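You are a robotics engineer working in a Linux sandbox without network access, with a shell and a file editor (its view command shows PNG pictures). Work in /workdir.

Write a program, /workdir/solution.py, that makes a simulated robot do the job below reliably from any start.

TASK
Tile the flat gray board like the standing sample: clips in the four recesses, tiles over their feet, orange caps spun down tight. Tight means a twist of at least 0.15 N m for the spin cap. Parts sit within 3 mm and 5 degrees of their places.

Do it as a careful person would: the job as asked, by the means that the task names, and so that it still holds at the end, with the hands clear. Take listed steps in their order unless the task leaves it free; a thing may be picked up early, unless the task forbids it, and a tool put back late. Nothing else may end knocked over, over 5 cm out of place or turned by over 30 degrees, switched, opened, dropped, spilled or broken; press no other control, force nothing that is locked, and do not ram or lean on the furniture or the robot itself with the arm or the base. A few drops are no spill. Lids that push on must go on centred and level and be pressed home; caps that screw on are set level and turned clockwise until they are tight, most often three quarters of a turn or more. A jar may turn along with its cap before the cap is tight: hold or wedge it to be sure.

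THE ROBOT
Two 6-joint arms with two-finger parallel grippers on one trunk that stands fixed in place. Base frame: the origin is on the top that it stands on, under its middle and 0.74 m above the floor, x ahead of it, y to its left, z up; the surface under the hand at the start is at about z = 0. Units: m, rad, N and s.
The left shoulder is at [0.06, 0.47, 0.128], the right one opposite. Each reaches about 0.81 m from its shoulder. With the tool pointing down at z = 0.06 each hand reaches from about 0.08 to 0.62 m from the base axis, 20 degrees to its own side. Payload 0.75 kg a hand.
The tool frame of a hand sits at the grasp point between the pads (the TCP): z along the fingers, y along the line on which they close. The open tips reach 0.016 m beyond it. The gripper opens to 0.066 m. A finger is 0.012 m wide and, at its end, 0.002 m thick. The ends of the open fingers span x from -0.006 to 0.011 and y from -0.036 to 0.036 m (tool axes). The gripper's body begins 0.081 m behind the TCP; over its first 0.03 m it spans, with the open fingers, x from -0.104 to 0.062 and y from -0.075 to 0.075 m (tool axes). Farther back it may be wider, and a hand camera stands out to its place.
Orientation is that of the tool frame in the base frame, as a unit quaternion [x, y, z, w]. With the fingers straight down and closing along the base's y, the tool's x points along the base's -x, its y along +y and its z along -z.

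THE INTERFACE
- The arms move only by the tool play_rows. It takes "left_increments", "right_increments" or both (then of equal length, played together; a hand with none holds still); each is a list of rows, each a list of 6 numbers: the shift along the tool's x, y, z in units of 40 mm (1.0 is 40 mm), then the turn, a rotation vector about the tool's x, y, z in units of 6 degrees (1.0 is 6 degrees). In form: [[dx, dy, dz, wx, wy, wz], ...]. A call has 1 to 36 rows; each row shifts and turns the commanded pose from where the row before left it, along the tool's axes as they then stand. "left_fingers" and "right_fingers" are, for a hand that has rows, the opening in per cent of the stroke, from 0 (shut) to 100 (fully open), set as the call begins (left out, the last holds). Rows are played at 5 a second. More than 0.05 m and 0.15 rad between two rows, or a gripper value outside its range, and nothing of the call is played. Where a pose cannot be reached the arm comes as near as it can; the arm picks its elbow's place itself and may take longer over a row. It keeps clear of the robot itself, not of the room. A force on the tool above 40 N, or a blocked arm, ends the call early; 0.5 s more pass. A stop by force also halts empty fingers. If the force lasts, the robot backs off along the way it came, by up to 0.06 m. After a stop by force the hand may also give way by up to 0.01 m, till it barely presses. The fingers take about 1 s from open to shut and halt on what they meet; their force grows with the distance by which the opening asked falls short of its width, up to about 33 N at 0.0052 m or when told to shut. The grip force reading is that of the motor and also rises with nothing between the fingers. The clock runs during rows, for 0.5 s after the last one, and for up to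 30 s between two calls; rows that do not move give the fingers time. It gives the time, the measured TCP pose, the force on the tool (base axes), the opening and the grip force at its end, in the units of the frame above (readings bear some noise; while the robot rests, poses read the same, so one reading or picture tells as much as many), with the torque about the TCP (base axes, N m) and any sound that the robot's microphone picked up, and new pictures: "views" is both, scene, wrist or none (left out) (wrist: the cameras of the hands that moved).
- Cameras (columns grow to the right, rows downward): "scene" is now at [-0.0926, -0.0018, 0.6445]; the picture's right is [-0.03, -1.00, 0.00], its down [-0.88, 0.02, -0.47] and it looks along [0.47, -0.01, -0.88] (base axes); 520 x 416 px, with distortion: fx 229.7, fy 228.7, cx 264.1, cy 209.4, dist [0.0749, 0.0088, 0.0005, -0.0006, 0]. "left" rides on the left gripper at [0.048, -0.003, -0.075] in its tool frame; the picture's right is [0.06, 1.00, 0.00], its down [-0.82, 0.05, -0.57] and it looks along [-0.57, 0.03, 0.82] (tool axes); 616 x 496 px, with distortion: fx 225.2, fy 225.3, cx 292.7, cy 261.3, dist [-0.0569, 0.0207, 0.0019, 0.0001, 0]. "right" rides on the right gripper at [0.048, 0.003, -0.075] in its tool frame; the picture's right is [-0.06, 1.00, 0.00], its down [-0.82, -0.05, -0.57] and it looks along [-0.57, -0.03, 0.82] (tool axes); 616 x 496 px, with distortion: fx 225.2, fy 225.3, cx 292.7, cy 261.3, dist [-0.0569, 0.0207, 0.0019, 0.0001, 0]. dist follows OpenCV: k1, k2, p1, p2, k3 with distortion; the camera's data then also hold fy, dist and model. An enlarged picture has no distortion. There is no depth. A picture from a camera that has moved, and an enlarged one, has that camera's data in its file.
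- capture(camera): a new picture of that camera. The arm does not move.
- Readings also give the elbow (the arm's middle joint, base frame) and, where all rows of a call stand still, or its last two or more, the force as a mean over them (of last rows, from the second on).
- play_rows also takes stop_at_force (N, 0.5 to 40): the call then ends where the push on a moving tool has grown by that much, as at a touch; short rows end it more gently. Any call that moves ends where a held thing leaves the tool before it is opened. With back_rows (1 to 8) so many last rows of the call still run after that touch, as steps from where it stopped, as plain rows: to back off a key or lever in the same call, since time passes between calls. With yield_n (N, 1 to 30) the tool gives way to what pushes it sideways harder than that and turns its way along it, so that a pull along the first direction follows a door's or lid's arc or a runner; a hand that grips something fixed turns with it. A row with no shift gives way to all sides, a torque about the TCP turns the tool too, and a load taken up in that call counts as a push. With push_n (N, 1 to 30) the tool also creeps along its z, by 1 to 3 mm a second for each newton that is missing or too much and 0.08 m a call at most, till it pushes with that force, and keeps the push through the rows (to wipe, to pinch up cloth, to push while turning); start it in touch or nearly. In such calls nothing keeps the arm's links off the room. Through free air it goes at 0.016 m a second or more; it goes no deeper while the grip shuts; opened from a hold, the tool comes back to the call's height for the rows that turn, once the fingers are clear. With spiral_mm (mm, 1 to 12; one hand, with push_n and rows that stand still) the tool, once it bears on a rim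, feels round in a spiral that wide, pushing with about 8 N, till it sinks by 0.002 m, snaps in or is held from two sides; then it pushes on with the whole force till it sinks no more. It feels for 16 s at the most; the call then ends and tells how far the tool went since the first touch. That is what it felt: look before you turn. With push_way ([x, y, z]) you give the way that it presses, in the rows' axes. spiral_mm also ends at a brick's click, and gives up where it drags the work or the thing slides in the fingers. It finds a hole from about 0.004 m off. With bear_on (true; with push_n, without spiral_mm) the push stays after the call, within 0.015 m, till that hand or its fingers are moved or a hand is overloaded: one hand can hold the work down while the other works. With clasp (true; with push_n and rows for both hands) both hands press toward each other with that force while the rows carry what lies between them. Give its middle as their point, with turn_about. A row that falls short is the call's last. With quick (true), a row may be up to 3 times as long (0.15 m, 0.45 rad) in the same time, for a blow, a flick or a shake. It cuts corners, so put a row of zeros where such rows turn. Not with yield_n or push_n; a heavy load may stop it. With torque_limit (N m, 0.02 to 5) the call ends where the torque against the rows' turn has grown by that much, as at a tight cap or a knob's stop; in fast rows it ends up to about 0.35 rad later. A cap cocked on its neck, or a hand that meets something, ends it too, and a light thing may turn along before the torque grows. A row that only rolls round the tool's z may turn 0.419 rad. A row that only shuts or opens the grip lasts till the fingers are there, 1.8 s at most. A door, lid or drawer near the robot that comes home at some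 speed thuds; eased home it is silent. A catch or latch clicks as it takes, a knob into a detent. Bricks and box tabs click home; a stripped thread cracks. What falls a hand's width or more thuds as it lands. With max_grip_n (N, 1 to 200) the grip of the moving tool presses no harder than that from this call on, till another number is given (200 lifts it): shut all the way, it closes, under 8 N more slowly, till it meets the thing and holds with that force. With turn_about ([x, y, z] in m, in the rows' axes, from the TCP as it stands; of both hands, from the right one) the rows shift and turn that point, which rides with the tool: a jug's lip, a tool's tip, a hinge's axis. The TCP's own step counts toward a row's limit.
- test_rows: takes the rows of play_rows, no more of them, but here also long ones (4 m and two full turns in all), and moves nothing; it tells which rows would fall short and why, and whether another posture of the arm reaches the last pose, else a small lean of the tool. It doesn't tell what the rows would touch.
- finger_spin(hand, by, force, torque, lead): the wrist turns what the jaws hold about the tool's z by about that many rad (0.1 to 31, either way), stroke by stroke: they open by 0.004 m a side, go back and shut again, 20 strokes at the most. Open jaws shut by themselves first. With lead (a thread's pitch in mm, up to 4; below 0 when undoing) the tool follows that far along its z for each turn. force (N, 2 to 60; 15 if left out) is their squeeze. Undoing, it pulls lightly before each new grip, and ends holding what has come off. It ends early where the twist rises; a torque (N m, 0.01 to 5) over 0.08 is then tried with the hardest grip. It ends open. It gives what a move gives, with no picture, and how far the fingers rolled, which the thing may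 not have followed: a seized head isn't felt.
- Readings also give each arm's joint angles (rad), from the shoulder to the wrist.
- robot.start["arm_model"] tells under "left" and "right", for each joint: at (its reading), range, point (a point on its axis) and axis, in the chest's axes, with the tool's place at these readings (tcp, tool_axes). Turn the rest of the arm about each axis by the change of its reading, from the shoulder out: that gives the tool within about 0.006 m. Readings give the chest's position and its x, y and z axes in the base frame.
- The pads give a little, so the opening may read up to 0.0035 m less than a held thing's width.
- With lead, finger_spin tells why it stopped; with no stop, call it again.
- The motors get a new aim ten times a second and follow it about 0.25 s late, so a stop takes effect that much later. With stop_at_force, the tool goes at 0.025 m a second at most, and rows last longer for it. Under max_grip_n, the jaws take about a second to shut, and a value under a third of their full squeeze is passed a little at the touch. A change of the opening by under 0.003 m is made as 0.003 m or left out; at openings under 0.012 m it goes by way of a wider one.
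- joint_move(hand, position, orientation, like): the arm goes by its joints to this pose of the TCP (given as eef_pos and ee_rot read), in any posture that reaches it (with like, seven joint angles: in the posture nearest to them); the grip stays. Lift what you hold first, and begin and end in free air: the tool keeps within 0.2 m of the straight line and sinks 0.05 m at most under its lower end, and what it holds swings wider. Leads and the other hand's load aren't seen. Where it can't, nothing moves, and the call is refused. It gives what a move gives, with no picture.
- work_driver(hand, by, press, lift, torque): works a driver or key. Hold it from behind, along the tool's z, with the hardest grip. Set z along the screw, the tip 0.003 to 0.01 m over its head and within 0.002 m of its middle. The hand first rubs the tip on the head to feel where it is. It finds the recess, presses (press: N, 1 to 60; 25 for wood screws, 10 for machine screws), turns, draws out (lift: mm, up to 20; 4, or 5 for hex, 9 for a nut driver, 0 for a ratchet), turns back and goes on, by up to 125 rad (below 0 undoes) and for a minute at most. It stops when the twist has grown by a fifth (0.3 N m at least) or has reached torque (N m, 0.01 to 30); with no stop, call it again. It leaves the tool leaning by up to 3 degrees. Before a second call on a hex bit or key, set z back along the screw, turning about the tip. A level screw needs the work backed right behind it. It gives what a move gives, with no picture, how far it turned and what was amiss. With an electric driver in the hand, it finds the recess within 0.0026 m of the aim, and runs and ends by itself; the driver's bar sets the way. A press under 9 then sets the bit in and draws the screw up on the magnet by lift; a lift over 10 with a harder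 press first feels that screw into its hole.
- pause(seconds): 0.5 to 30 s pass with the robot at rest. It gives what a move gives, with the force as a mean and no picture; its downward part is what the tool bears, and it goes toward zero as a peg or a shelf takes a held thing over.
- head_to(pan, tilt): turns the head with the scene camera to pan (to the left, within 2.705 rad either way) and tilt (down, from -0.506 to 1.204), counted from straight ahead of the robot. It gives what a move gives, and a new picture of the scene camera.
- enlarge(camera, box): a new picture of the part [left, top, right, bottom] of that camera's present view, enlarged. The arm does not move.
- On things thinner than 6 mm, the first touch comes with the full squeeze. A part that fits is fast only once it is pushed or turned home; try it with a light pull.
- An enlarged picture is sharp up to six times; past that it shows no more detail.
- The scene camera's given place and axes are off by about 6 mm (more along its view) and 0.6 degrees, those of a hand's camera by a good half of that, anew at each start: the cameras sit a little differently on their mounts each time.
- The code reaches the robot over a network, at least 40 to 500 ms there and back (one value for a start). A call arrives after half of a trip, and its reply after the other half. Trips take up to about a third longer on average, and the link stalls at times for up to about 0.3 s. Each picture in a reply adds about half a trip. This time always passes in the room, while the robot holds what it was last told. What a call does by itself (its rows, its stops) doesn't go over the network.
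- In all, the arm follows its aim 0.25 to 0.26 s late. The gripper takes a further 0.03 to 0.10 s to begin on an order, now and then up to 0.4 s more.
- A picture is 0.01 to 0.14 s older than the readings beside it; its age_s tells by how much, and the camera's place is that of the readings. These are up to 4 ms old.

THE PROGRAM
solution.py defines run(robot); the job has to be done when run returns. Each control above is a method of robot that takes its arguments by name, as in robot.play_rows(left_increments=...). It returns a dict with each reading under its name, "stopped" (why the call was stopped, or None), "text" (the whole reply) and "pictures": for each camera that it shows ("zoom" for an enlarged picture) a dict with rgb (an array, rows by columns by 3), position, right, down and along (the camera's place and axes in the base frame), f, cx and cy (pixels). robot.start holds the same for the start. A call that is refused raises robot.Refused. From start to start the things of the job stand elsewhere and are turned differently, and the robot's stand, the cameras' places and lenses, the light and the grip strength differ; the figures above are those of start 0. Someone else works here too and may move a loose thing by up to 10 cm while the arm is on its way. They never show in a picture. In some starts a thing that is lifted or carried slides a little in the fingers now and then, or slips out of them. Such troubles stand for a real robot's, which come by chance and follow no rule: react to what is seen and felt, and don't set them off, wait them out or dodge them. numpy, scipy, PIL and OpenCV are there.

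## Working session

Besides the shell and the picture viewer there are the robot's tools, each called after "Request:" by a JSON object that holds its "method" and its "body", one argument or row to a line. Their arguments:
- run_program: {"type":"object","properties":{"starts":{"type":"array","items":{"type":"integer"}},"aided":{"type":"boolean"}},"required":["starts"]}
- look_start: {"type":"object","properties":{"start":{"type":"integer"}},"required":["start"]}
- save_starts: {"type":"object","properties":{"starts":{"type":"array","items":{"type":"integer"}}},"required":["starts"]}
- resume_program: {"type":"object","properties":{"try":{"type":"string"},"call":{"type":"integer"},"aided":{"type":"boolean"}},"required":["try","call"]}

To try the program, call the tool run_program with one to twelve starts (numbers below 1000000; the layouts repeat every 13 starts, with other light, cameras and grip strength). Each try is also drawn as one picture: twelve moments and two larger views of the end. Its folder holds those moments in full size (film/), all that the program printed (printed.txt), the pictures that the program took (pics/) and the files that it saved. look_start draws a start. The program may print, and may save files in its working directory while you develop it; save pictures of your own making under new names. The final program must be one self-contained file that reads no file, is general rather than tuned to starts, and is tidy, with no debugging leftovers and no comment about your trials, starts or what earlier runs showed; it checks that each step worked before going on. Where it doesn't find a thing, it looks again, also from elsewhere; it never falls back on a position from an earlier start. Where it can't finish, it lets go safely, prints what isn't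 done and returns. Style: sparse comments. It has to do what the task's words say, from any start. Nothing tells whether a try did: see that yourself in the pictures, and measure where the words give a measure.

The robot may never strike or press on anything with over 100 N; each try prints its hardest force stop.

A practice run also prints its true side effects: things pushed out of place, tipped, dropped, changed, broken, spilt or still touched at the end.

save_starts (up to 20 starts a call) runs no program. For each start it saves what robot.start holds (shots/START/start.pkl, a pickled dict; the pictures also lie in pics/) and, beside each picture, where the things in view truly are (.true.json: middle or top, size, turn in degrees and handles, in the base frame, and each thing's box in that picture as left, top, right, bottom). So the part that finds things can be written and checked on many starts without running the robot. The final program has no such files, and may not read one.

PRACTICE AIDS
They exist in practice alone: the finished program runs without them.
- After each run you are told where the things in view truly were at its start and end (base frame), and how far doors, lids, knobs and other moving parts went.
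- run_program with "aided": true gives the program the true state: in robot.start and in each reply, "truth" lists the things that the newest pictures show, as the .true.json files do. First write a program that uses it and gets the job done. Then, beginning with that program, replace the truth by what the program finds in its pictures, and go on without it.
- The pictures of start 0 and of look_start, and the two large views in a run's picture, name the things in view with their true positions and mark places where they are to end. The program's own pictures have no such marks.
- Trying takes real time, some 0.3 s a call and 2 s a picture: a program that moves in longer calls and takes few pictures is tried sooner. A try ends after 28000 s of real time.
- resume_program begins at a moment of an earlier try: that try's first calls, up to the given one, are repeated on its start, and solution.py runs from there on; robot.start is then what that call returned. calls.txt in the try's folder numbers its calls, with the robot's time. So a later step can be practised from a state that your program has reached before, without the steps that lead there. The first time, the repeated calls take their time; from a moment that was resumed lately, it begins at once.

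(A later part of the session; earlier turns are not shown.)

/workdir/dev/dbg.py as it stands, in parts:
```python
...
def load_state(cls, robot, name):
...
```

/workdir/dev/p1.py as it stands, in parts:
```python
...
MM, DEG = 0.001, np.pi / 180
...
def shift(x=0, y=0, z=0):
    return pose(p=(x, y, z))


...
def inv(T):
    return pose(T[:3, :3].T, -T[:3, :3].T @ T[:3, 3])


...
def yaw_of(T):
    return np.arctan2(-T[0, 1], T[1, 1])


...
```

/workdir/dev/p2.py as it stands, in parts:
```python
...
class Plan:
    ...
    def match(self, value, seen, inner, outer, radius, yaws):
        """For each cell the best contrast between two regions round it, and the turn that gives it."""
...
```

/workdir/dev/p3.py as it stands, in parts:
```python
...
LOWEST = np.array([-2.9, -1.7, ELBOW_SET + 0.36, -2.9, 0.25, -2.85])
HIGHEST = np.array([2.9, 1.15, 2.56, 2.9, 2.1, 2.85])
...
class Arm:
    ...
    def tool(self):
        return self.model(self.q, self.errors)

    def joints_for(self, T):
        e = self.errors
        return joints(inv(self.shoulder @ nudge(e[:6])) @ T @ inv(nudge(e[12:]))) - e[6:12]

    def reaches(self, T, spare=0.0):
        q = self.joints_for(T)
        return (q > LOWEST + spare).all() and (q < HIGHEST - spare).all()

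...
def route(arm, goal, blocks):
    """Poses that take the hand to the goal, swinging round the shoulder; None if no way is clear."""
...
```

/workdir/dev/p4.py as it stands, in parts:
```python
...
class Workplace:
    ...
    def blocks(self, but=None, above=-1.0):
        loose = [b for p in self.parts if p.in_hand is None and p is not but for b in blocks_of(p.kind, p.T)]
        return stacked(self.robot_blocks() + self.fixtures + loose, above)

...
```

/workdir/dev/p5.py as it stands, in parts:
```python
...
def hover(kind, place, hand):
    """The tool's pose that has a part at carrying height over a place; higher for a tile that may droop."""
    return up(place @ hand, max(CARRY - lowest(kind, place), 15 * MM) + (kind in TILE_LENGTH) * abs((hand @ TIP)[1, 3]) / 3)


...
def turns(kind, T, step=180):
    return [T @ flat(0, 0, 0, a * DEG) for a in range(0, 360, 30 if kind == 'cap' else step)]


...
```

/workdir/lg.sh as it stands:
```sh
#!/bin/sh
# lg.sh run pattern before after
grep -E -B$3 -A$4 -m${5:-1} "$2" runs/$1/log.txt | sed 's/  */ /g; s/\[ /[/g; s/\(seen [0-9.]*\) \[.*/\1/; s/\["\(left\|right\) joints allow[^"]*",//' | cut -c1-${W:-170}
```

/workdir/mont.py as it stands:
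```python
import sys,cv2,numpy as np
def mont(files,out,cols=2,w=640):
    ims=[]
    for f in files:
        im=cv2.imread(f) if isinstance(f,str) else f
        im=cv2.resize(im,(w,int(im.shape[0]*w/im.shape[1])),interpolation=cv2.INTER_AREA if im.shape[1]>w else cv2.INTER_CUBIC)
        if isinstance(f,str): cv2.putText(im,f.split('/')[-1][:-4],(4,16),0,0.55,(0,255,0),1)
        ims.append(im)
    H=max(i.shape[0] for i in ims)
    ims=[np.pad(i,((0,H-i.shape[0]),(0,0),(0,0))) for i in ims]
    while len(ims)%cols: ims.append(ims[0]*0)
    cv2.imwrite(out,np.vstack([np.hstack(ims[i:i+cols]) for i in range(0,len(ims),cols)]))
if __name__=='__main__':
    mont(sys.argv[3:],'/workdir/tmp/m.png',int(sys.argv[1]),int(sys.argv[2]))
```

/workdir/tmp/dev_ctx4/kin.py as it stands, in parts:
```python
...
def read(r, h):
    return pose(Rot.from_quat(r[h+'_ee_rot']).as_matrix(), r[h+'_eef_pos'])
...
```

```bash
cd /workdir && for r in 029_start5 030_start1; do echo == $r; grep -E "VAR|TROUBLE" runs/$r/log.txt; done
```

```text
== 029_start5
 VAR before stem yaw -0.8 n 29 ca(31,70,40)93 cl(31,70,35)-3 re(0,61,21)1 wh(-61,1,21)0 wh(61,1,21)-1 ye(0,-62,21)0
 VAR level 0.4 1.725:-0.13 1.735:0.18 1.771:0.29 1.796:0.33 1.819:0.33 1.839:0.35 1.853:0.40 1.861:0.38 1.870:0.36 1.886:0.43 1.889:0.39 1.895:0.40 1.903:0.40 stem yaw -2.1 n 30 ca(30,70,39)-11 cl(30,70,35)-3 re(0,62,21)0 wh(-61,1,21)0 wh(61,-1,21)-1 ye(0,-62,21)0
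 VAR nudge 0.000:0.02 -0.002:-0.04 -0.015:-0.09 -0.018:-0.10 -0.028:-0.14 stem yaw -0.9 n 30 ca(30,71,39)-9 cl(30,71,35)-1 re(0,61,21)1 wh(-61,1,21)0 wh(63,1,21)0 ye(0,-62,21)0
 VAR before stem yaw -1.8 n 30 ca(-31,-70,40)-51 cl(-31,-70,35)-2 re(0,61,21)1 wh(-62,1,21)0 wh(63,1,21)0 ye(0,-60,21)-2
 VAR level 0.34 1.887:-0.04 1.907:0.18 1.942:0.24 1.965:0.30 1.980:0.30 1.995:0.34 2.001:0.28 2.022:0.28 2.033:0.42 2.037:0.35 stem yaw -0.4 n 29 ca(-31,-71,39)-160 cl(-31,-71,35)-2 re(0,61,21)1 wh(-62,1,21)0 wh(63,1,21)0 ye(0,-61,21)-2
 VAR nudge 0.000:0.02 -0.001:-0.05 -0.002:-0.12 stem yaw -1.2 n 30 ca(-31,-71,39)-160 cl(-31,-71,35)-2 re(0,61,21)1 wh(-62,1,21)0 wh(63,1,21)0 ye(0,-61,21)-2
 VAR before stem yaw 0.1 n 30 ca(32,-69,39)170 cl(32,-69,35)0 re(0,61,21)1 wh(-61,1,21)0 wh(63,1,21)0 ye(1,-60,21)-2
 VAR level 0.28 1.253:-0.16 1.254:0.24 1.264:0.27 1.281:0.25 1.285:0.28 1.294:0.24 1.313:0.25 1.316:0.33 1.319:0.30 stem yaw -0.5 n 28 ca(30,-71,39)96 cl(30,-71,35)-3 re(0,61,21)1 wh(-62,1,21)0 wh(62,0,21)0 ye(0,-60,21)-2
 VAR nudge 0.000:0.04 -0.002:-0.04 -0.003:-0.12 stem yaw -1.2 n 30 ca(30,-71,39)96 cl(30,-71,35)-2 re(0,61,21)1 wh(-62,1,21)0 wh(62,0,21)0 ye(0,-60,21)-2
 VAR before stem yaw -1.2 n 29 ca(-30,70,40)130 cl(-30,70,35)-3 re(1,61,21)1 wh(-61,0,21)0 wh(64,0,21)0 ye(1,-60,21)-2
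 VAR level 0.22 1.806:-0.19 1.806:0.14 1.824:0.26 1.824:0.21 1.831:0.25 1.834:0.28 stem yaw -0.7 n 30 ca(-31,71,39)30 cl(-31,71,35)-2 re(1,61,21)1 wh(-61,0,21)0 wh(64,0,21)0 ye(1,-60,21)-2
 VAR nudge 0.000:-0.08 0.000:-0.10 -0.001:-0.20 stem yaw -3.5 n 19 ca(-31,71,39)30 cl(-31,71,35)-2 re(1,61,21)1 wh(-61,0,21)0 wh(64,0,21)0 ye(1,-60,21)-2
 VAR undo 0.22 0.000:-0.05 -0.003:-0.19 -0.027:-0.16 -0.047:-0.19 -0.079:-0.13 -0.111:-0.10 -0.137:-0.11 -0.165:-0.07 -0.197:-0.02 -0.219:-0.03 -0.246:-0.05 -0.265:-0.05 -0.288:-0.05 -0.312:-0.06 -0.341:-0.04 -0.367:-0.03 -0.394:-0.06 -0.422:-0.03 -0.448:0.03 -0.475:0.02 -0.488:-0.06 -0.519:-0.02 ca(-31,70,39)70 cl(-31,70,35)3 re(1,61,21)1 wh(-61,0,21)0 wh(64,0,21)0 ye(1,-60,21)-2
 VAR undo 0.28 0.000:0.03 -0.002:-0.17 -0.034:-0.12 -0.061:-0.16 -0.096:-0.06 -0.126:0.00 -0.147:-0.02 -0.178:-0.06 -0.199:-0.02 -0.218:-0.04 -0.234:-0.10 -0.261:-0.10 -0.276:-0.19 -0.297:-0.26 -0.323:-0.26 -0.353:-0.21 -0.372:-0.18 -0.406:-0.16 -0.431:-0.13 -0.459:-0.14 -0.487:-0.06 -0.511:-0.04 ca(31,-71,39)109 cl(31,-71,35)-1 re(1,61,21)1 wh(-61,0,21)0 wh(63,0,21)0 ye(1,-60,21)-2
 VAR undo 0.34 0.000:-0.05 -0.007:-0.13 -0.025:-0.20 -0.044:-0.25 -0.070:-0.21 -0.087:-0.24 -0.127:-0.20 -0.148:-0.18 -0.172:-0.16 -0.224:0.00 -0.242:-0.02 -0.269:0.03 -0.293:-0.01 -0.317:-0.05 -0.345:-0.01 -0.361:-0.01 -0.388:-0.08 -0.401:-0.15 -0.427:-0.16 -0.448:-0.16 -0.477:-0.20 -0.491:-0.25 ca(-30,-70,39)-156 cl(-30,-70,35)2 re(1,61,21)1 wh(-63,0,21)2 wh(63,0,21)0 ye(1,-58,21)1
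 VAR undo 0.4 0.000:-0.02 -0.011:-0.08 -0.017:-0.29 -0.039:-0.32 -0.068:-0.28 -0.095:-0.24 -0.123:-0.22 -0.154:-0.23 -0.185:-0.14 -0.209:-0.14 -0.238:-0.11 -0.261:-0.04 -0.295:-0.02 -0.326:-0.04 -0.344:0.00 -0.368:-0.06 -0.398:-0.02 -0.418:-0.04 -0.451:-0.03 -0.470:-0.05 -0.501:-0.05 -0.516:-0.06 ca(30,70,39)21 cl(30,70,35)2 re(0,61,21)2 wh(-63,0,21)2 wh(63,1,21)0 ye(1,-58,21)1
== 030_start1
 VAR before stem yaw -1.0 n 32 ca(31,70,40)-82 cl(31,70,35)-3 re(-1,60,21)0 wh(-63,0,21)0 wh(61,-1,21)-1 ye(-1,-62,21)0
 VAR level 0.22 1.763:-0.15 1.772:0.17 1.782:0.18 1.795:0.25 1.801:0.24 stem yaw -0.0 n 32 ca(30,71,39)-179 cl(30,71,35)-1 re(-1,60,21)-1 wh(-63,0,21)0 wh(61,-1,21)-1 ye(-1,-62,21)0
 VAR nudge 0.000:-0.01 -0.002:-0.06 -0.008:-0.18 stem yaw 0.2 n 30 ca(30,71,39)-178 cl(30,71,35)0 re(-1,60,21)0 wh(-63,0,21)0 wh(61,0,21)0 ye(-1,-62,21)0
 VAR before stem yaw -3.1 n 30 ca(-31,-70,40)80 cl(-31,-70,35)-3 re(-1,60,21)0 wh(-62,0,21)0 wh(61,0,21)0 ye(0,-62,21)-1
 VAR level 0.28 1.885:-0.11 1.902:0.10 1.928:0.26 1.934:0.30 1.941:0.30 stem yaw -0.5 n 30 ca(-32,-71,39)-25 cl(-32,-71,35)-1 re(-1,60,21)0 wh(-62,1,21)0 wh(61,0,21)0 ye(0,-62,21)0
 VAR nudge 0.000:-0.03 0.000:-0.08 -0.002:-0.22 stem yaw -0.4 n 30 ca(-32,-71,39)-25 cl(-32,-71,35)-1 re(-1,60,21)0 wh(-62,1,21)0 wh(61,0,21)0 ye(0,-61,21)0
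 TROUBLE a cap part is no longer in its place
 VAR before stem yaw -1.6 n 30 ca(31,-70,40)166 cl(31,-70,35)-2 re(-1,60,21)0 wh(-62,1,21)0 wh(61,0,21)0 ye(0,-61,21)0
 VAR level 0.34 1.744:-0.16 1.746:0.17 1.787:0.26 1.801:0.28 1.814:0.31 1.836:0.31 1.850:0.32 1.859:0.33 1.869:0.38 1.871:0.34 stem yaw -1.3 n 30 ca(30,-71,39)63 cl(30,-71,35)-2 re(-1,60,21)0 wh(-62,1,21)0 wh(61,-1,21)0 ye(0,-61,21)0
 VAR nudge 0.000:0.03 0.000:-0.13 stem yaw -2.0 n 30 ca(30,-71,39)63 cl(30,-71,35)-2 re(-1,60,21)0 wh(-62,1,21)0 wh(61,-1,21)0 ye(0,-61,21)0
 VAR before stem yaw -0.2 n 32 ca(-31,70,39)-177 cl(-31,70,35)-2 re(0,60,21)0 wh(-62,1,21)0 wh(62,-1,21)0 ye(0,-61,21)0
 VAR level 0.4 1.519:-0.14 1.522:0.19 1.562:0.25 1.593:0.31 1.613:0.35 1.634:0.34 1.647:0.34 1.673:0.39 1.677:0.38 1.688:0.39 1.701:0.44 1.703:0.38 1.722:0.34 1.732:0.43 1.735:0.40 stem yaw -1.8 n 32 ca(-30,70,39)93 cl(-30,70,35)-4 re(0,59,21)0 wh(-62,1,21)0 wh(62,-1,21)0 ye(0,-61,21)0
 VAR nudge 0.000:0.02 -0.001:-0.10 -0.001:-0.20 stem yaw -1.7 n 33 ca(-30,70,39)93 cl(-30,70,35)-4 re(0,59,21)0 wh(-62,1,21)0 wh(62,-1,21)0 ye(0,-61,21)0
 VAR undo 0.4 0.000:0.02 0.000:-0.24 -0.006:-0.32 -0.037:-0.32 -0.062:-0.26 -0.099:-0.26 -0.123:-0.21 -0.162:-0.13 -0.179:-0.15 -0.208:-0.10 -0.244:-0.07 -0.268:-0.03 -0.295:-0.04 -0.319:-0.05 -0.344:-0.03 -0.368:-0.08 -0.393:-0.03 -0.417:-0.03 -0.436:-0.04 -0.467:-0.02 -0.493:0.02 -0.511:-0.03 ca(-31,70,39)122 cl(-31,70,35)3 re(0,60,21)0 wh(-62,1,21)0 wh(62,0,21)0 ye(0,-61,21)0
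 VAR undo 0.34 0.000:-0.01 -0.003:-0.20 -0.009:-0.30 -0.036:-0.23 -0.071:-0.22 -0.096:-0.22 -0.128:-0.15 -0.156:-0.16 -0.184:-0.09 -0.207:-0.07 -0.241:-0.07 -0.266:-0.02 -0.288:-0.06 -0.314:-0.04 -0.339:-0.03 -0.368:-0.05 -0.393:-0.02 -0.411:0.00 -0.440:-0.03 -0.470:-0.02 -0.493:-0.01 -0.514:-0.04 ca(31,-70,39)93 cl(31,-70,35)3 re(0,60,21)0 wh(-62,1,21)0 wh(62,0,21)0 ye(0,-61,21)0
 VAR undo 0.28 0.000:-0.03 0.000:-0.13 -0.015:-0.27 -0.042:-0.25 -0.077:-0.25 -0.103:-0.17 -0.134:-0.11 -0.166:-0.08 -0.189:-0.08 -0.221:-0.03 -0.239:-0.06 -0.264:-0.03 -0.286:-0.09 -0.322:-0.02 -0.341:-0.01 -0.372:-0.04 -0.391:-0.02 -0.419:-0.06 -0.436:-0.02 -0.463:-0.04 -0.494:-0.07 -0.518:-0.05 ca(-32,-71,39)6 cl(-32,-71,35)1 re(0,60,21)0 wh(-62,1,21)0 wh(62,0,21)0 ye(0,-60,21)1
 VAR undo 0.22 0.000:0.00 -0.006:-0.14 -0.029:-0.13 -0.051:-0.18 -0.087:-0.12 -0.107:-0.11 -0.141:-0.06 -0.170:-0.05 -0.187:-0.04 -0.221:-0.05 -0.241:-0.02 -0.268:-0.06 -0.292:0.00 -0.318:0.01 -0.342:-0.04 -0.368:-0.04 -0.393:-0.05 -0.426:-0.02 -0.444:-0.04 -0.472:-0.02 -0.489:-0.02 -0.514:-0.04 ca(31,70,39)-143 cl(31,70,35)2 re(0,58,21)2 wh(-62,1,21)0 wh(63,0,21)1 ye(0,-60,21)1
```

```bash
cd /workdir && cat > tmp/shares.py <<'EOF'
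import sys, re, glob, collections, numpy as np
d = collections.defaultdict(list)
for pat in sys.argv[1:]:
  for f in glob.glob('runs/%s_start*/log.txt' % pat):
    for l in open(f):
        m = re.match(r'#(\d+) sight (\w+) (\w+) .* share ([\d.]+) n (\d+) colour ([\d.]+) seen ([\d.]+)', l)
        if m: d[m[2], m[3]].append((float(m[4]), int(m[5]), float(m[6]), f.split('/')[1] + '#' + m[1]))
for k, v in sorted(d.items()):
    v.sort(); s = np.array([x[0] for x in v])
    print(k, len(v), 'median %.2f' % np.median(s), 'p10 %.2f' % np.percentile(s, 10), [x for x in v[:5]])
EOF
python3 tmp/shares.py 024; echo; python3 tmp/shares.py 025
```

```text
('cap', 'False') 148 median 1.00 p10 1.00 [(0.0, 0, 0.0, '024_start1#90'), (0.87, 54, 0.54, '024_start8#79'), (0.89, 55, 0.56, '024_start8#115'), (0.95, 59, 0.84, '024_start8#114'), (0.95, 60, 0.91, '024_start2#103')]
('cap', 'True') 36 median 1.00 p10 0.93 [(0.8, 41, 0.35, '024_start8#105'), (0.8, 41, 0.38, '024_start2#92'), (0.9, 46, 0.39, '024_start1#67'), (0.92, 47, 0.64, '024_start2#81'), (0.94, 46, 0.78, '024_start5#104')]
('clip', 'False') 106 median 1.00 p10 0.90 [(0.0, 0, 0.0, '024_start7#17'), (0.77, 60, 0.94, '024_start7#1'), (0.78, 64, 0.92, '024_start2#6'), (0.79, 63, 0.96, '024_start1#7'), (0.79, 65, 0.96, '024_start12#7')]
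('clip', 'True') 77 median 1.00 p10 1.00 [(0.74, 34, 0.83, '024_start2#8'), (0.96, 45, 0.97, '024_start2#15'), (0.98, 40, 0.99, '024_start3#15'), (0.98, 40, 1.0, '024_start3#16'), (0.98, 44, 0.86, '024_start9#4')]
('red', 'False') 50 median 0.97 p10 0.80 [(0.77, 78, 0.75, '024_start7#77'), (0.77, 79, 0.62, '024_start7#78'), (0.78, 92, 0.48, '024_start2#22'), (0.8, 78, 0.86, '024_start7#69'), (0.8, 79, 0.44, '024_start7#33')]
('red', 'True') 28 median 0.94 p10 0.84 [(0.75, 80, 0.54, '024_start8#33'), (0.81, 55, 0.51, '024_start12#26'), (0.81, 59, 0.46, '024_start7#29'), (0.86, 89, 0.57, '024_start2#25'), (0.88, 79, 0.48, '024_start7#27')]
('white', 'False') 122 median 1.00 p10 0.96 [(0.08, 12, 0.22, '024_start12#53'), (0.83, 133, 0.55, '024_start8#68'), (0.93, 99, 0.96, '024_start2#128'), (0.94, 104, 0.95, '024_start2#156'), (0.94, 119, 0.71, '024_start2#126')]
('white', 'True') 43 median 0.98 p10 0.96 [(0.89, 119, 0.0, '024_start3#57'), (0.89, 127, 0.7, '024_start9#57'), (0.93, 119, 0.31, '024_start8#65'), (0.95, 125, 0.43, '024_start2#47'), (0.96, 131, 0.26, '024_start12#45')]
('yellow', 'False') 28 median 1.00 p10 0.83 [(0.79, 79, 0.74, '024_start5#38'), (0.8, 80, 0.74, '024_start3#43'), (0.82, 82, 0.81, '024_start7#41'), (0.83, 83, 0.72, '024_start1#42'), (0.83, 83, 0.79, '024_start12#38')]
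('yellow', 'True') 24 median 1.00 p10 0.97 [(0.9, 69, 0.49, '024_start9#38'), (0.95, 60, 0.5, '024_start2#38'), (0.96, 82, 0.64, '024_start12#35'), (0.98, 82, 0.71, '024_start7#37'), (0.98, 83, 0.68, '024_start5#35')]

('cap', 'False') 96 median 1.00 p10 0.95 [(0.0, 0, 0.0, '025_start4#308'), (0.58, 41, 0.65, '025_start4#293'), (0.8, 57, 0.85, '025_start4#292'), (0.84, 54, 0.99, '025_start4#300'), (0.84, 54, 0.99, '025_start4#301')]
('cap', 'True') 27 median 1.00 p10 0.84 [(0.66, 35, 0.33, '025_start12#423'), (0.76, 37, 0.56, '025_start4#220'), (0.8, 41, 0.56, '025_start12#368'), (0.86, 44, 0.46, '025_start12#409'), (0.88, 44, 0.67, '025_start4#267')]
('clip', 'False') 436 median 1.00 p10 0.82 [(0.74, 70, 0.32, '025_start7#32'), (0.75, 77, 0.35, '025_start7#31'), (0.77, 61, 0.93, '025_start7#1'), (0.77, 82, 0.95, '025_start4#26'), (0.78, 58, 0.97, '025_start12#63')]
('clip', 'True') 358 median 1.00 p10 1.00 [(0.43, 15, 0.03, '025_start12#31'), (0.48, 15, 0.28, '025_start12#32'), (0.93, 14, 0.92, '025_start7#34'), (0.93, 41, 0.9, '025_start4#50'), (0.93, 50, 0.88, '025_start4#3')]
('red', 'False') 16 median 0.97 p10 0.84 [(0.81, 79, 0.57, '025_start4#81'), (0.84, 84, 0.52, '025_start12#322'), (0.85, 85, 0.53, '025_start12#320'), (0.87, 103, 0.69, '025_start12#314'), (0.9, 106, 0.73, '025_start4#80')]
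('red', 'True') 11 median 0.72 p10 0.55 [(0.49, 42, 0.46, '025_start12#219'), (0.55, 49, 0.46, '025_start7#415'), (0.65, 55, 0.69, '025_start4#83'), (0.67, 58, 0.71, '025_start12#220'), (0.71, 60, 0.54, '025_start12#317')]
('white', 'False') 34 median 1.00 p10 0.99 [(0.96, 145, 0.35, '025_start4#180'), (0.97, 146, 0.36, '025_start4#179'), (0.99, 88, 0.93, '025_start12#391'), (0.99, 115, 0.51, '025_start12#435'), (1.0, 74, 0.77, '025_start12#432')]
('white', 'True') 14 median 0.98 p10 0.92 [(0.89, 125, 0.44, '025_start12#355'), (0.92, 125, 0.26, '025_start4#181'), (0.93, 129, 0.61, '025_start4#205'), (0.95, 129, 0.29, '025_start4#206'), (0.97, 121, 0.26, '025_start12#344')]
('yellow', 'False') 17 median 1.00 p10 1.00 [(0.98, 116, 0.6, '025_start4#118'), (0.99, 99, 0.71, '025_start12#330'), (1.0, 83, 0.71, '025_start4#163'), (1.0, 95, 0.35, '025_start4#91'), (1.0, 96, 0.46, '025_start4#119')]
('yellow', 'True') 12 median 0.95 p10 0.88 [(0.87, 90, 0.54, '025_start4#105'), (0.88, 71, 0.53, '025_start4#159'), (0.91, 96, 0.31, '025_start4#148'), (0.92, 97, 0.42, '025_start4#147'), (0.93, 79, 0.36, '025_start12#326')]
```

```bash
cd /workdir && python3 mont.py 3 500 runs/025_start12/v219.jpg runs/025_start7/v415.jpg runs/025_start4/v083.jpg runs/025_start4/v293.jpg runs/025_start12/v423.jpg runs/025_start12/v031.jpg
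```

```text
(no output)
```

View /workdir/tmp/m.png

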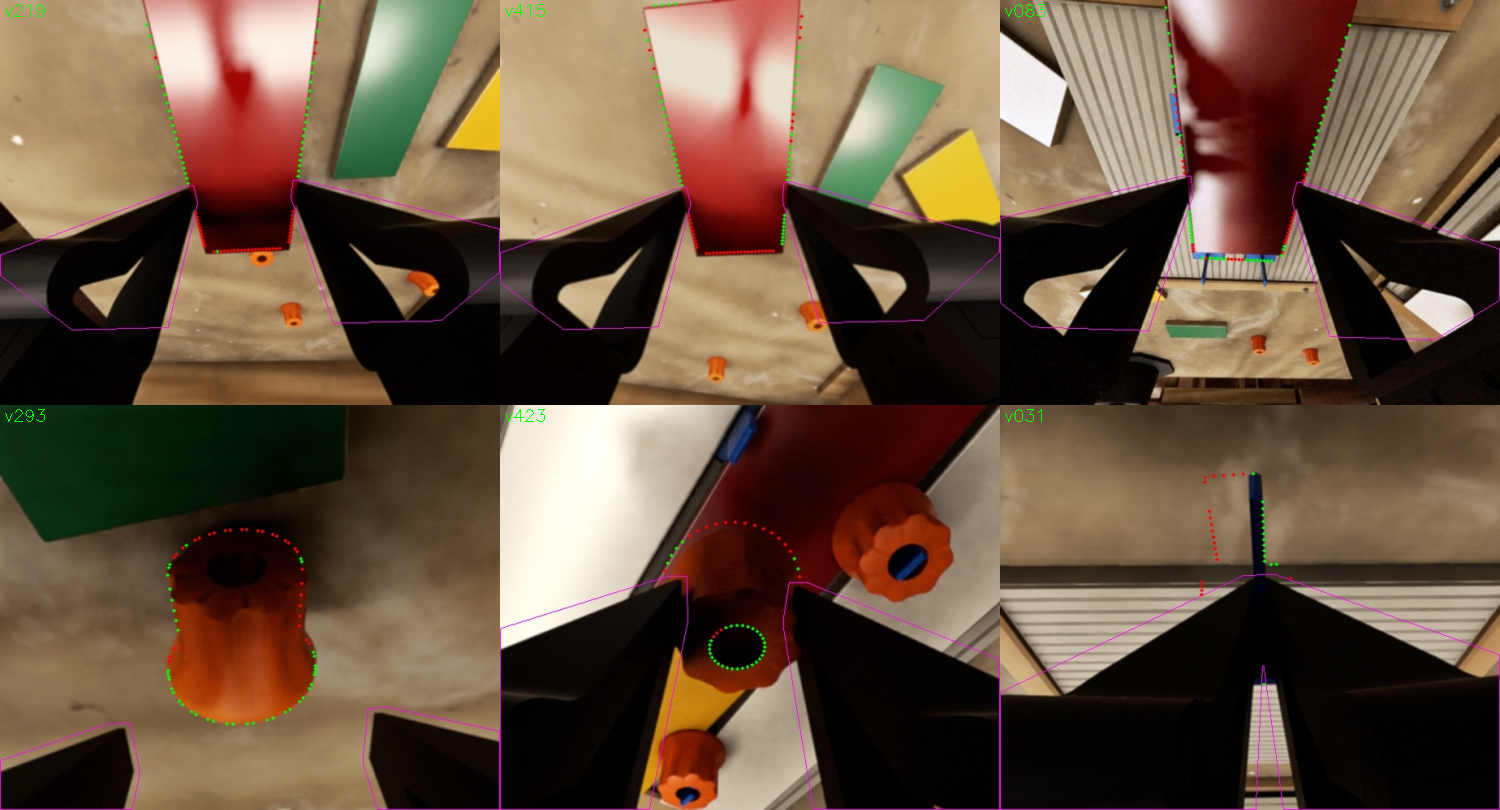

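```bash
cd /workdir && cat > tmp/seat.py <<'EOF'
import re, glob, numpy as np
rows = []
for f in glob.glob('runs/02[45]_start*/log.txt'):
    L = open(f).read().split('\n')
    step = None
    for i, l in enumerate(L):
        if l.startswith(' STEP'): step = l
        if 'TRUTH clip' in l and step and 'seat_clip' in step and 'sight clip False' in L[i-1]:
            n = [float(x) for x in re.findall(r'-?\d+\.?\d*', l)]
            d = [float(x) for x in re.findall(r'-?\d+\.?\d*', L[i-1].split('False')[1].split(']')[0])]
            sunk = next(x for x in L[i::-1] if 'sunk' in x)
            g = [float(x) for x in re.findall(r'-?\d+\.?\d*', sunk.split('[')[2])]
            rows.append(n[:5] + n[-4:] + d[3:5] + [g[2]])
R = np.array(rows); np.set_printoptions(precision=2, suppress=True, linewidth=200)
print(len(R)); print('true z', np.unique(R[:, 2], return_counts=True), 'tilt', np.unique(R[:, 4], return_counts=True))
print('est z pct', np.percentile(R[:, 7], [0, 5, 50, 95, 100])); print('tilt est', np.percentile(np.hypot(R[:, 9], R[:, 10]), [50, 95, 100])); print('gap', np.percentile(R[:, 11], [0, 50, 95, 100]))
print(R[R[:, 7] > 14.3])
EOF
python3 tmp/seat.py; ./lg.sh 025_start12 "no clear way" 12 6
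```

```text
118
true z (array([35.]), array([118])) tilt (array([0.]), array([118]))
est z pct [12.31 13.22 13.84 14.55 15.04]
tilt est [0.74 1.01 1.11]
gap [-0.98 -0.03  0.54  1.16]
[[-31.    71.    35.     0.     0.   -31.69  71.23  14.4    0.1   -0.57  -0.01   0.6 ]
 [ 31.   -70.    35.     0.     0.    30.91 -69.87  14.59   0.3   -0.78  -0.04  -0.11]
 [-31.   -70.    35.     0.     0.   -31.17 -70.19  14.35  -0.    -0.5    0.23  -0.22]
 [ 31.   -69.    35.     0.     0.    31.09 -69.46  14.31   0.4   -0.79   0.06   0.16]
 [ 30.   -71.    35.     0.     0.    29.85 -71.29  14.32   0.2   -0.88   0.02   0.19]
 [ 30.   -71.    35.     0.     0.    30.28 -71.28  14.46   0.1   -0.98  -0.09  -0.05]
 [-31.   -71.    35.     0.     0.   -31.3  -71.34  14.6    0.1    0.92   0.18  -0.37]
 [-31.   -69.    35.     0.     0.   -31.14 -69.79  14.37  -0.     1.03  -0.     0.22]
 [-31.   -70.    35.     0.     0.   -31.54 -70.    14.48  -0.1   -0.94  -0.13   0.52]
 [-31.   -70.    35.     0.     0.   -31.34 -71.04  14.38  -0.    -0.75  -0.    -0.92]
 [ 30.   -70.    35.     0.     0.    30.33 -70.94  14.81   0.2   -1.03  -0.07  -0.11]
 [-30.   -70.    35.     0.     0.   -30.25 -70.64  14.49  -0.1    0.76  -0.11   0.4 ]
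 [ 31.   -70.    35.     0.     0.    30.73 -70.69  14.37   0.3   -0.93  -0.     0.12]
 [-31.   -70.    35.     0.     0.   -31.09 -70.97  14.51  -0.1   -0.83  -0.07  -0.3 ]
 [ 30.   -69.    35.     0.     0.    30.16 -69.82  14.6    0.1   -0.93  -0.15  -0.16]
 [ 31.   -69.    35.     0.     0.    30.48 -69.82  14.57   0.4   -1.07  -0.06  -0.05]
 [ 31.   -70.    35.     0.     0.    30.85 -70.96  14.55   0.1   -0.92   0.01   0.42]
 [-32.   -71.    35.     0.     0.   -31.65 -71.15  14.33   0.1   -0.74   0.05  -0.17]
 [ 31.   -70.    35.     0.     0.    30.37 -71.33  14.47   0.     0.88   0.06  -0.62]
 [-31.   -70.    35.     0.     0.   -31.01 -69.55  15.04  -0.2    0.56  -0.09   0.72]]
#224 inspect clip [30.93 -69.61] yaw -0.1 share 0.61 n 20
#225 inspect clip [30.4 -70.17] yaw -0.3 share 0.55 n 18
#226 inspect clip [29.75 -69.26] yaw -4.7 share 0.79 n 26
#227 inspect clip [-30.98 -70.6 ] yaw 0.0 share 0.39 n 13
#228 inspect clip [-31.67 -70.8 ] yaw 0.1 share 0.58 n 19
#229 inspect clip [-31.74 -69.99] yaw -6.5 share 0.76 n 25
 STEP 1 lay_half red 0 0.061
 fetch red [79.71 -278.64 0. ] right direct [-0.17 60.5 16. ] lean 0 y -17 cost 4.3
#230 sight red False [0.48 1.49 0.88 -0.12 -0.19 0.46] share 0.97 n 114 colour 0.76 seen 1.00
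#231 sight red False [-0.14 0.11 -0.4 -0.04 -0.25 -0.19] share 0.93 n 106 colour 0.70 seen 0.88
 grasp r c851 t 1390.2 [79.06 -263.78 3.39] [-0.21 -0.49 0.36 0.03 0.09 0.07] F [-2.6 -2.5 0.3] w 66.0 
#232 sight red True [0.19 -2.07 -1.27 0.77 -0.02 0.09] share 0.72 n 61 colour 0.72 seen 0.74
 TROUBLE no clear way for the right hand
CHECKPOINT 854 1393.8 cpu 69
 aside red [80. -260. 0.] tilt 0
 CHAOS red [71.2 -242.44 98.65]
CHECKPOINT 860 1404.8 cpu 70
 trace red [70.93 -263.04]
#233 fallen red [78.77 -267.57 0.46] tilt 1 share 0.94 n 332 colour 0.95 agree 0.84
```

```bash
cd /workdir && cat > tmp/t15.py <<'EOF'
import sys; sys.path.insert(0, '/workdir')
exec(''.join(open('/workdir/dev/%s.py' % n).read() for n in 'p1 p2 p3 p4 p5 p6 dbg'.split()))
class R: Refused = Exception
w = load_state(Job, R(), '/workdir/runs/025_start12/state854.pkl')
arm = w.arms[1]; part = arm.held
for p in w.parts: print(p.kind, p.T[:3, 3] * 1000, round(yaw_of(p.T) / DEG), p.done is not None, p.in_hand is not None)
print('tool', arm.tool[:3, 3] * 1000, arm.q, arm.opening)
for place in turns('red', shift(-0.17 * MM, 60.5 * MM, 16 * MM)):
    goal = hover('red', place, inv(part.in_hand))
    print('goal', goal[:3, 3] * 1000, arm.joints_for(goal), arm.reaches(goal), arm.reaches(goal, -0.1), route(arm, goal, w.blocks()) is not None)
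print(LOWEST, HIGHEST)
EOF
python3 tmp/t15.py
```

```text
clip [30.86 70.22 13.  ] 0 True False
clip [-31.2   69.23  13.  ] -180 True False
cap [ 140.22 -117.93    0.  ] -13 False False
cap [  81.54 -411.96    0.  ] -14 False False
cap [ 236.02 -357.94    0.  ] 2 False False
cap [ 153.64 -177.8     0.  ] 5 False False
white [-234.09  242.5     0.  ] 29 False False
white [212.84 349.69   0.  ] 69 False False
grey [  4.26 309.41   0.  ] 0 False False
red [  79.37 -280.24    0.48] -180 False True
yellow [ -85.92 -218.86    0.  ] 83 False False
green [ -64.26 -316.18   -0.  ] 90 False False
clip [ 30.87 -70.6   13.  ] 180 True False
clip [-30.84 -71.01  13.  ] -180 True False
tool [  80.27 -260.39   91.12] [ 0.55  0.23  1.74  0.01  1.19 -1.02] 0
goal [-0.39 43.39 97.14] [1.09 0.96 0.45 0.02 1.74 2.68] False False False
goal [ 0.05 77.61 97.14] [ 1.12  1.1   0.2   0.02  1.83 -0.44] False False False
[-2.9  -1.7   0.56 -2.9   0.25 -2.85] [2.9  1.15 2.56 2.9  2.1  2.85]
```

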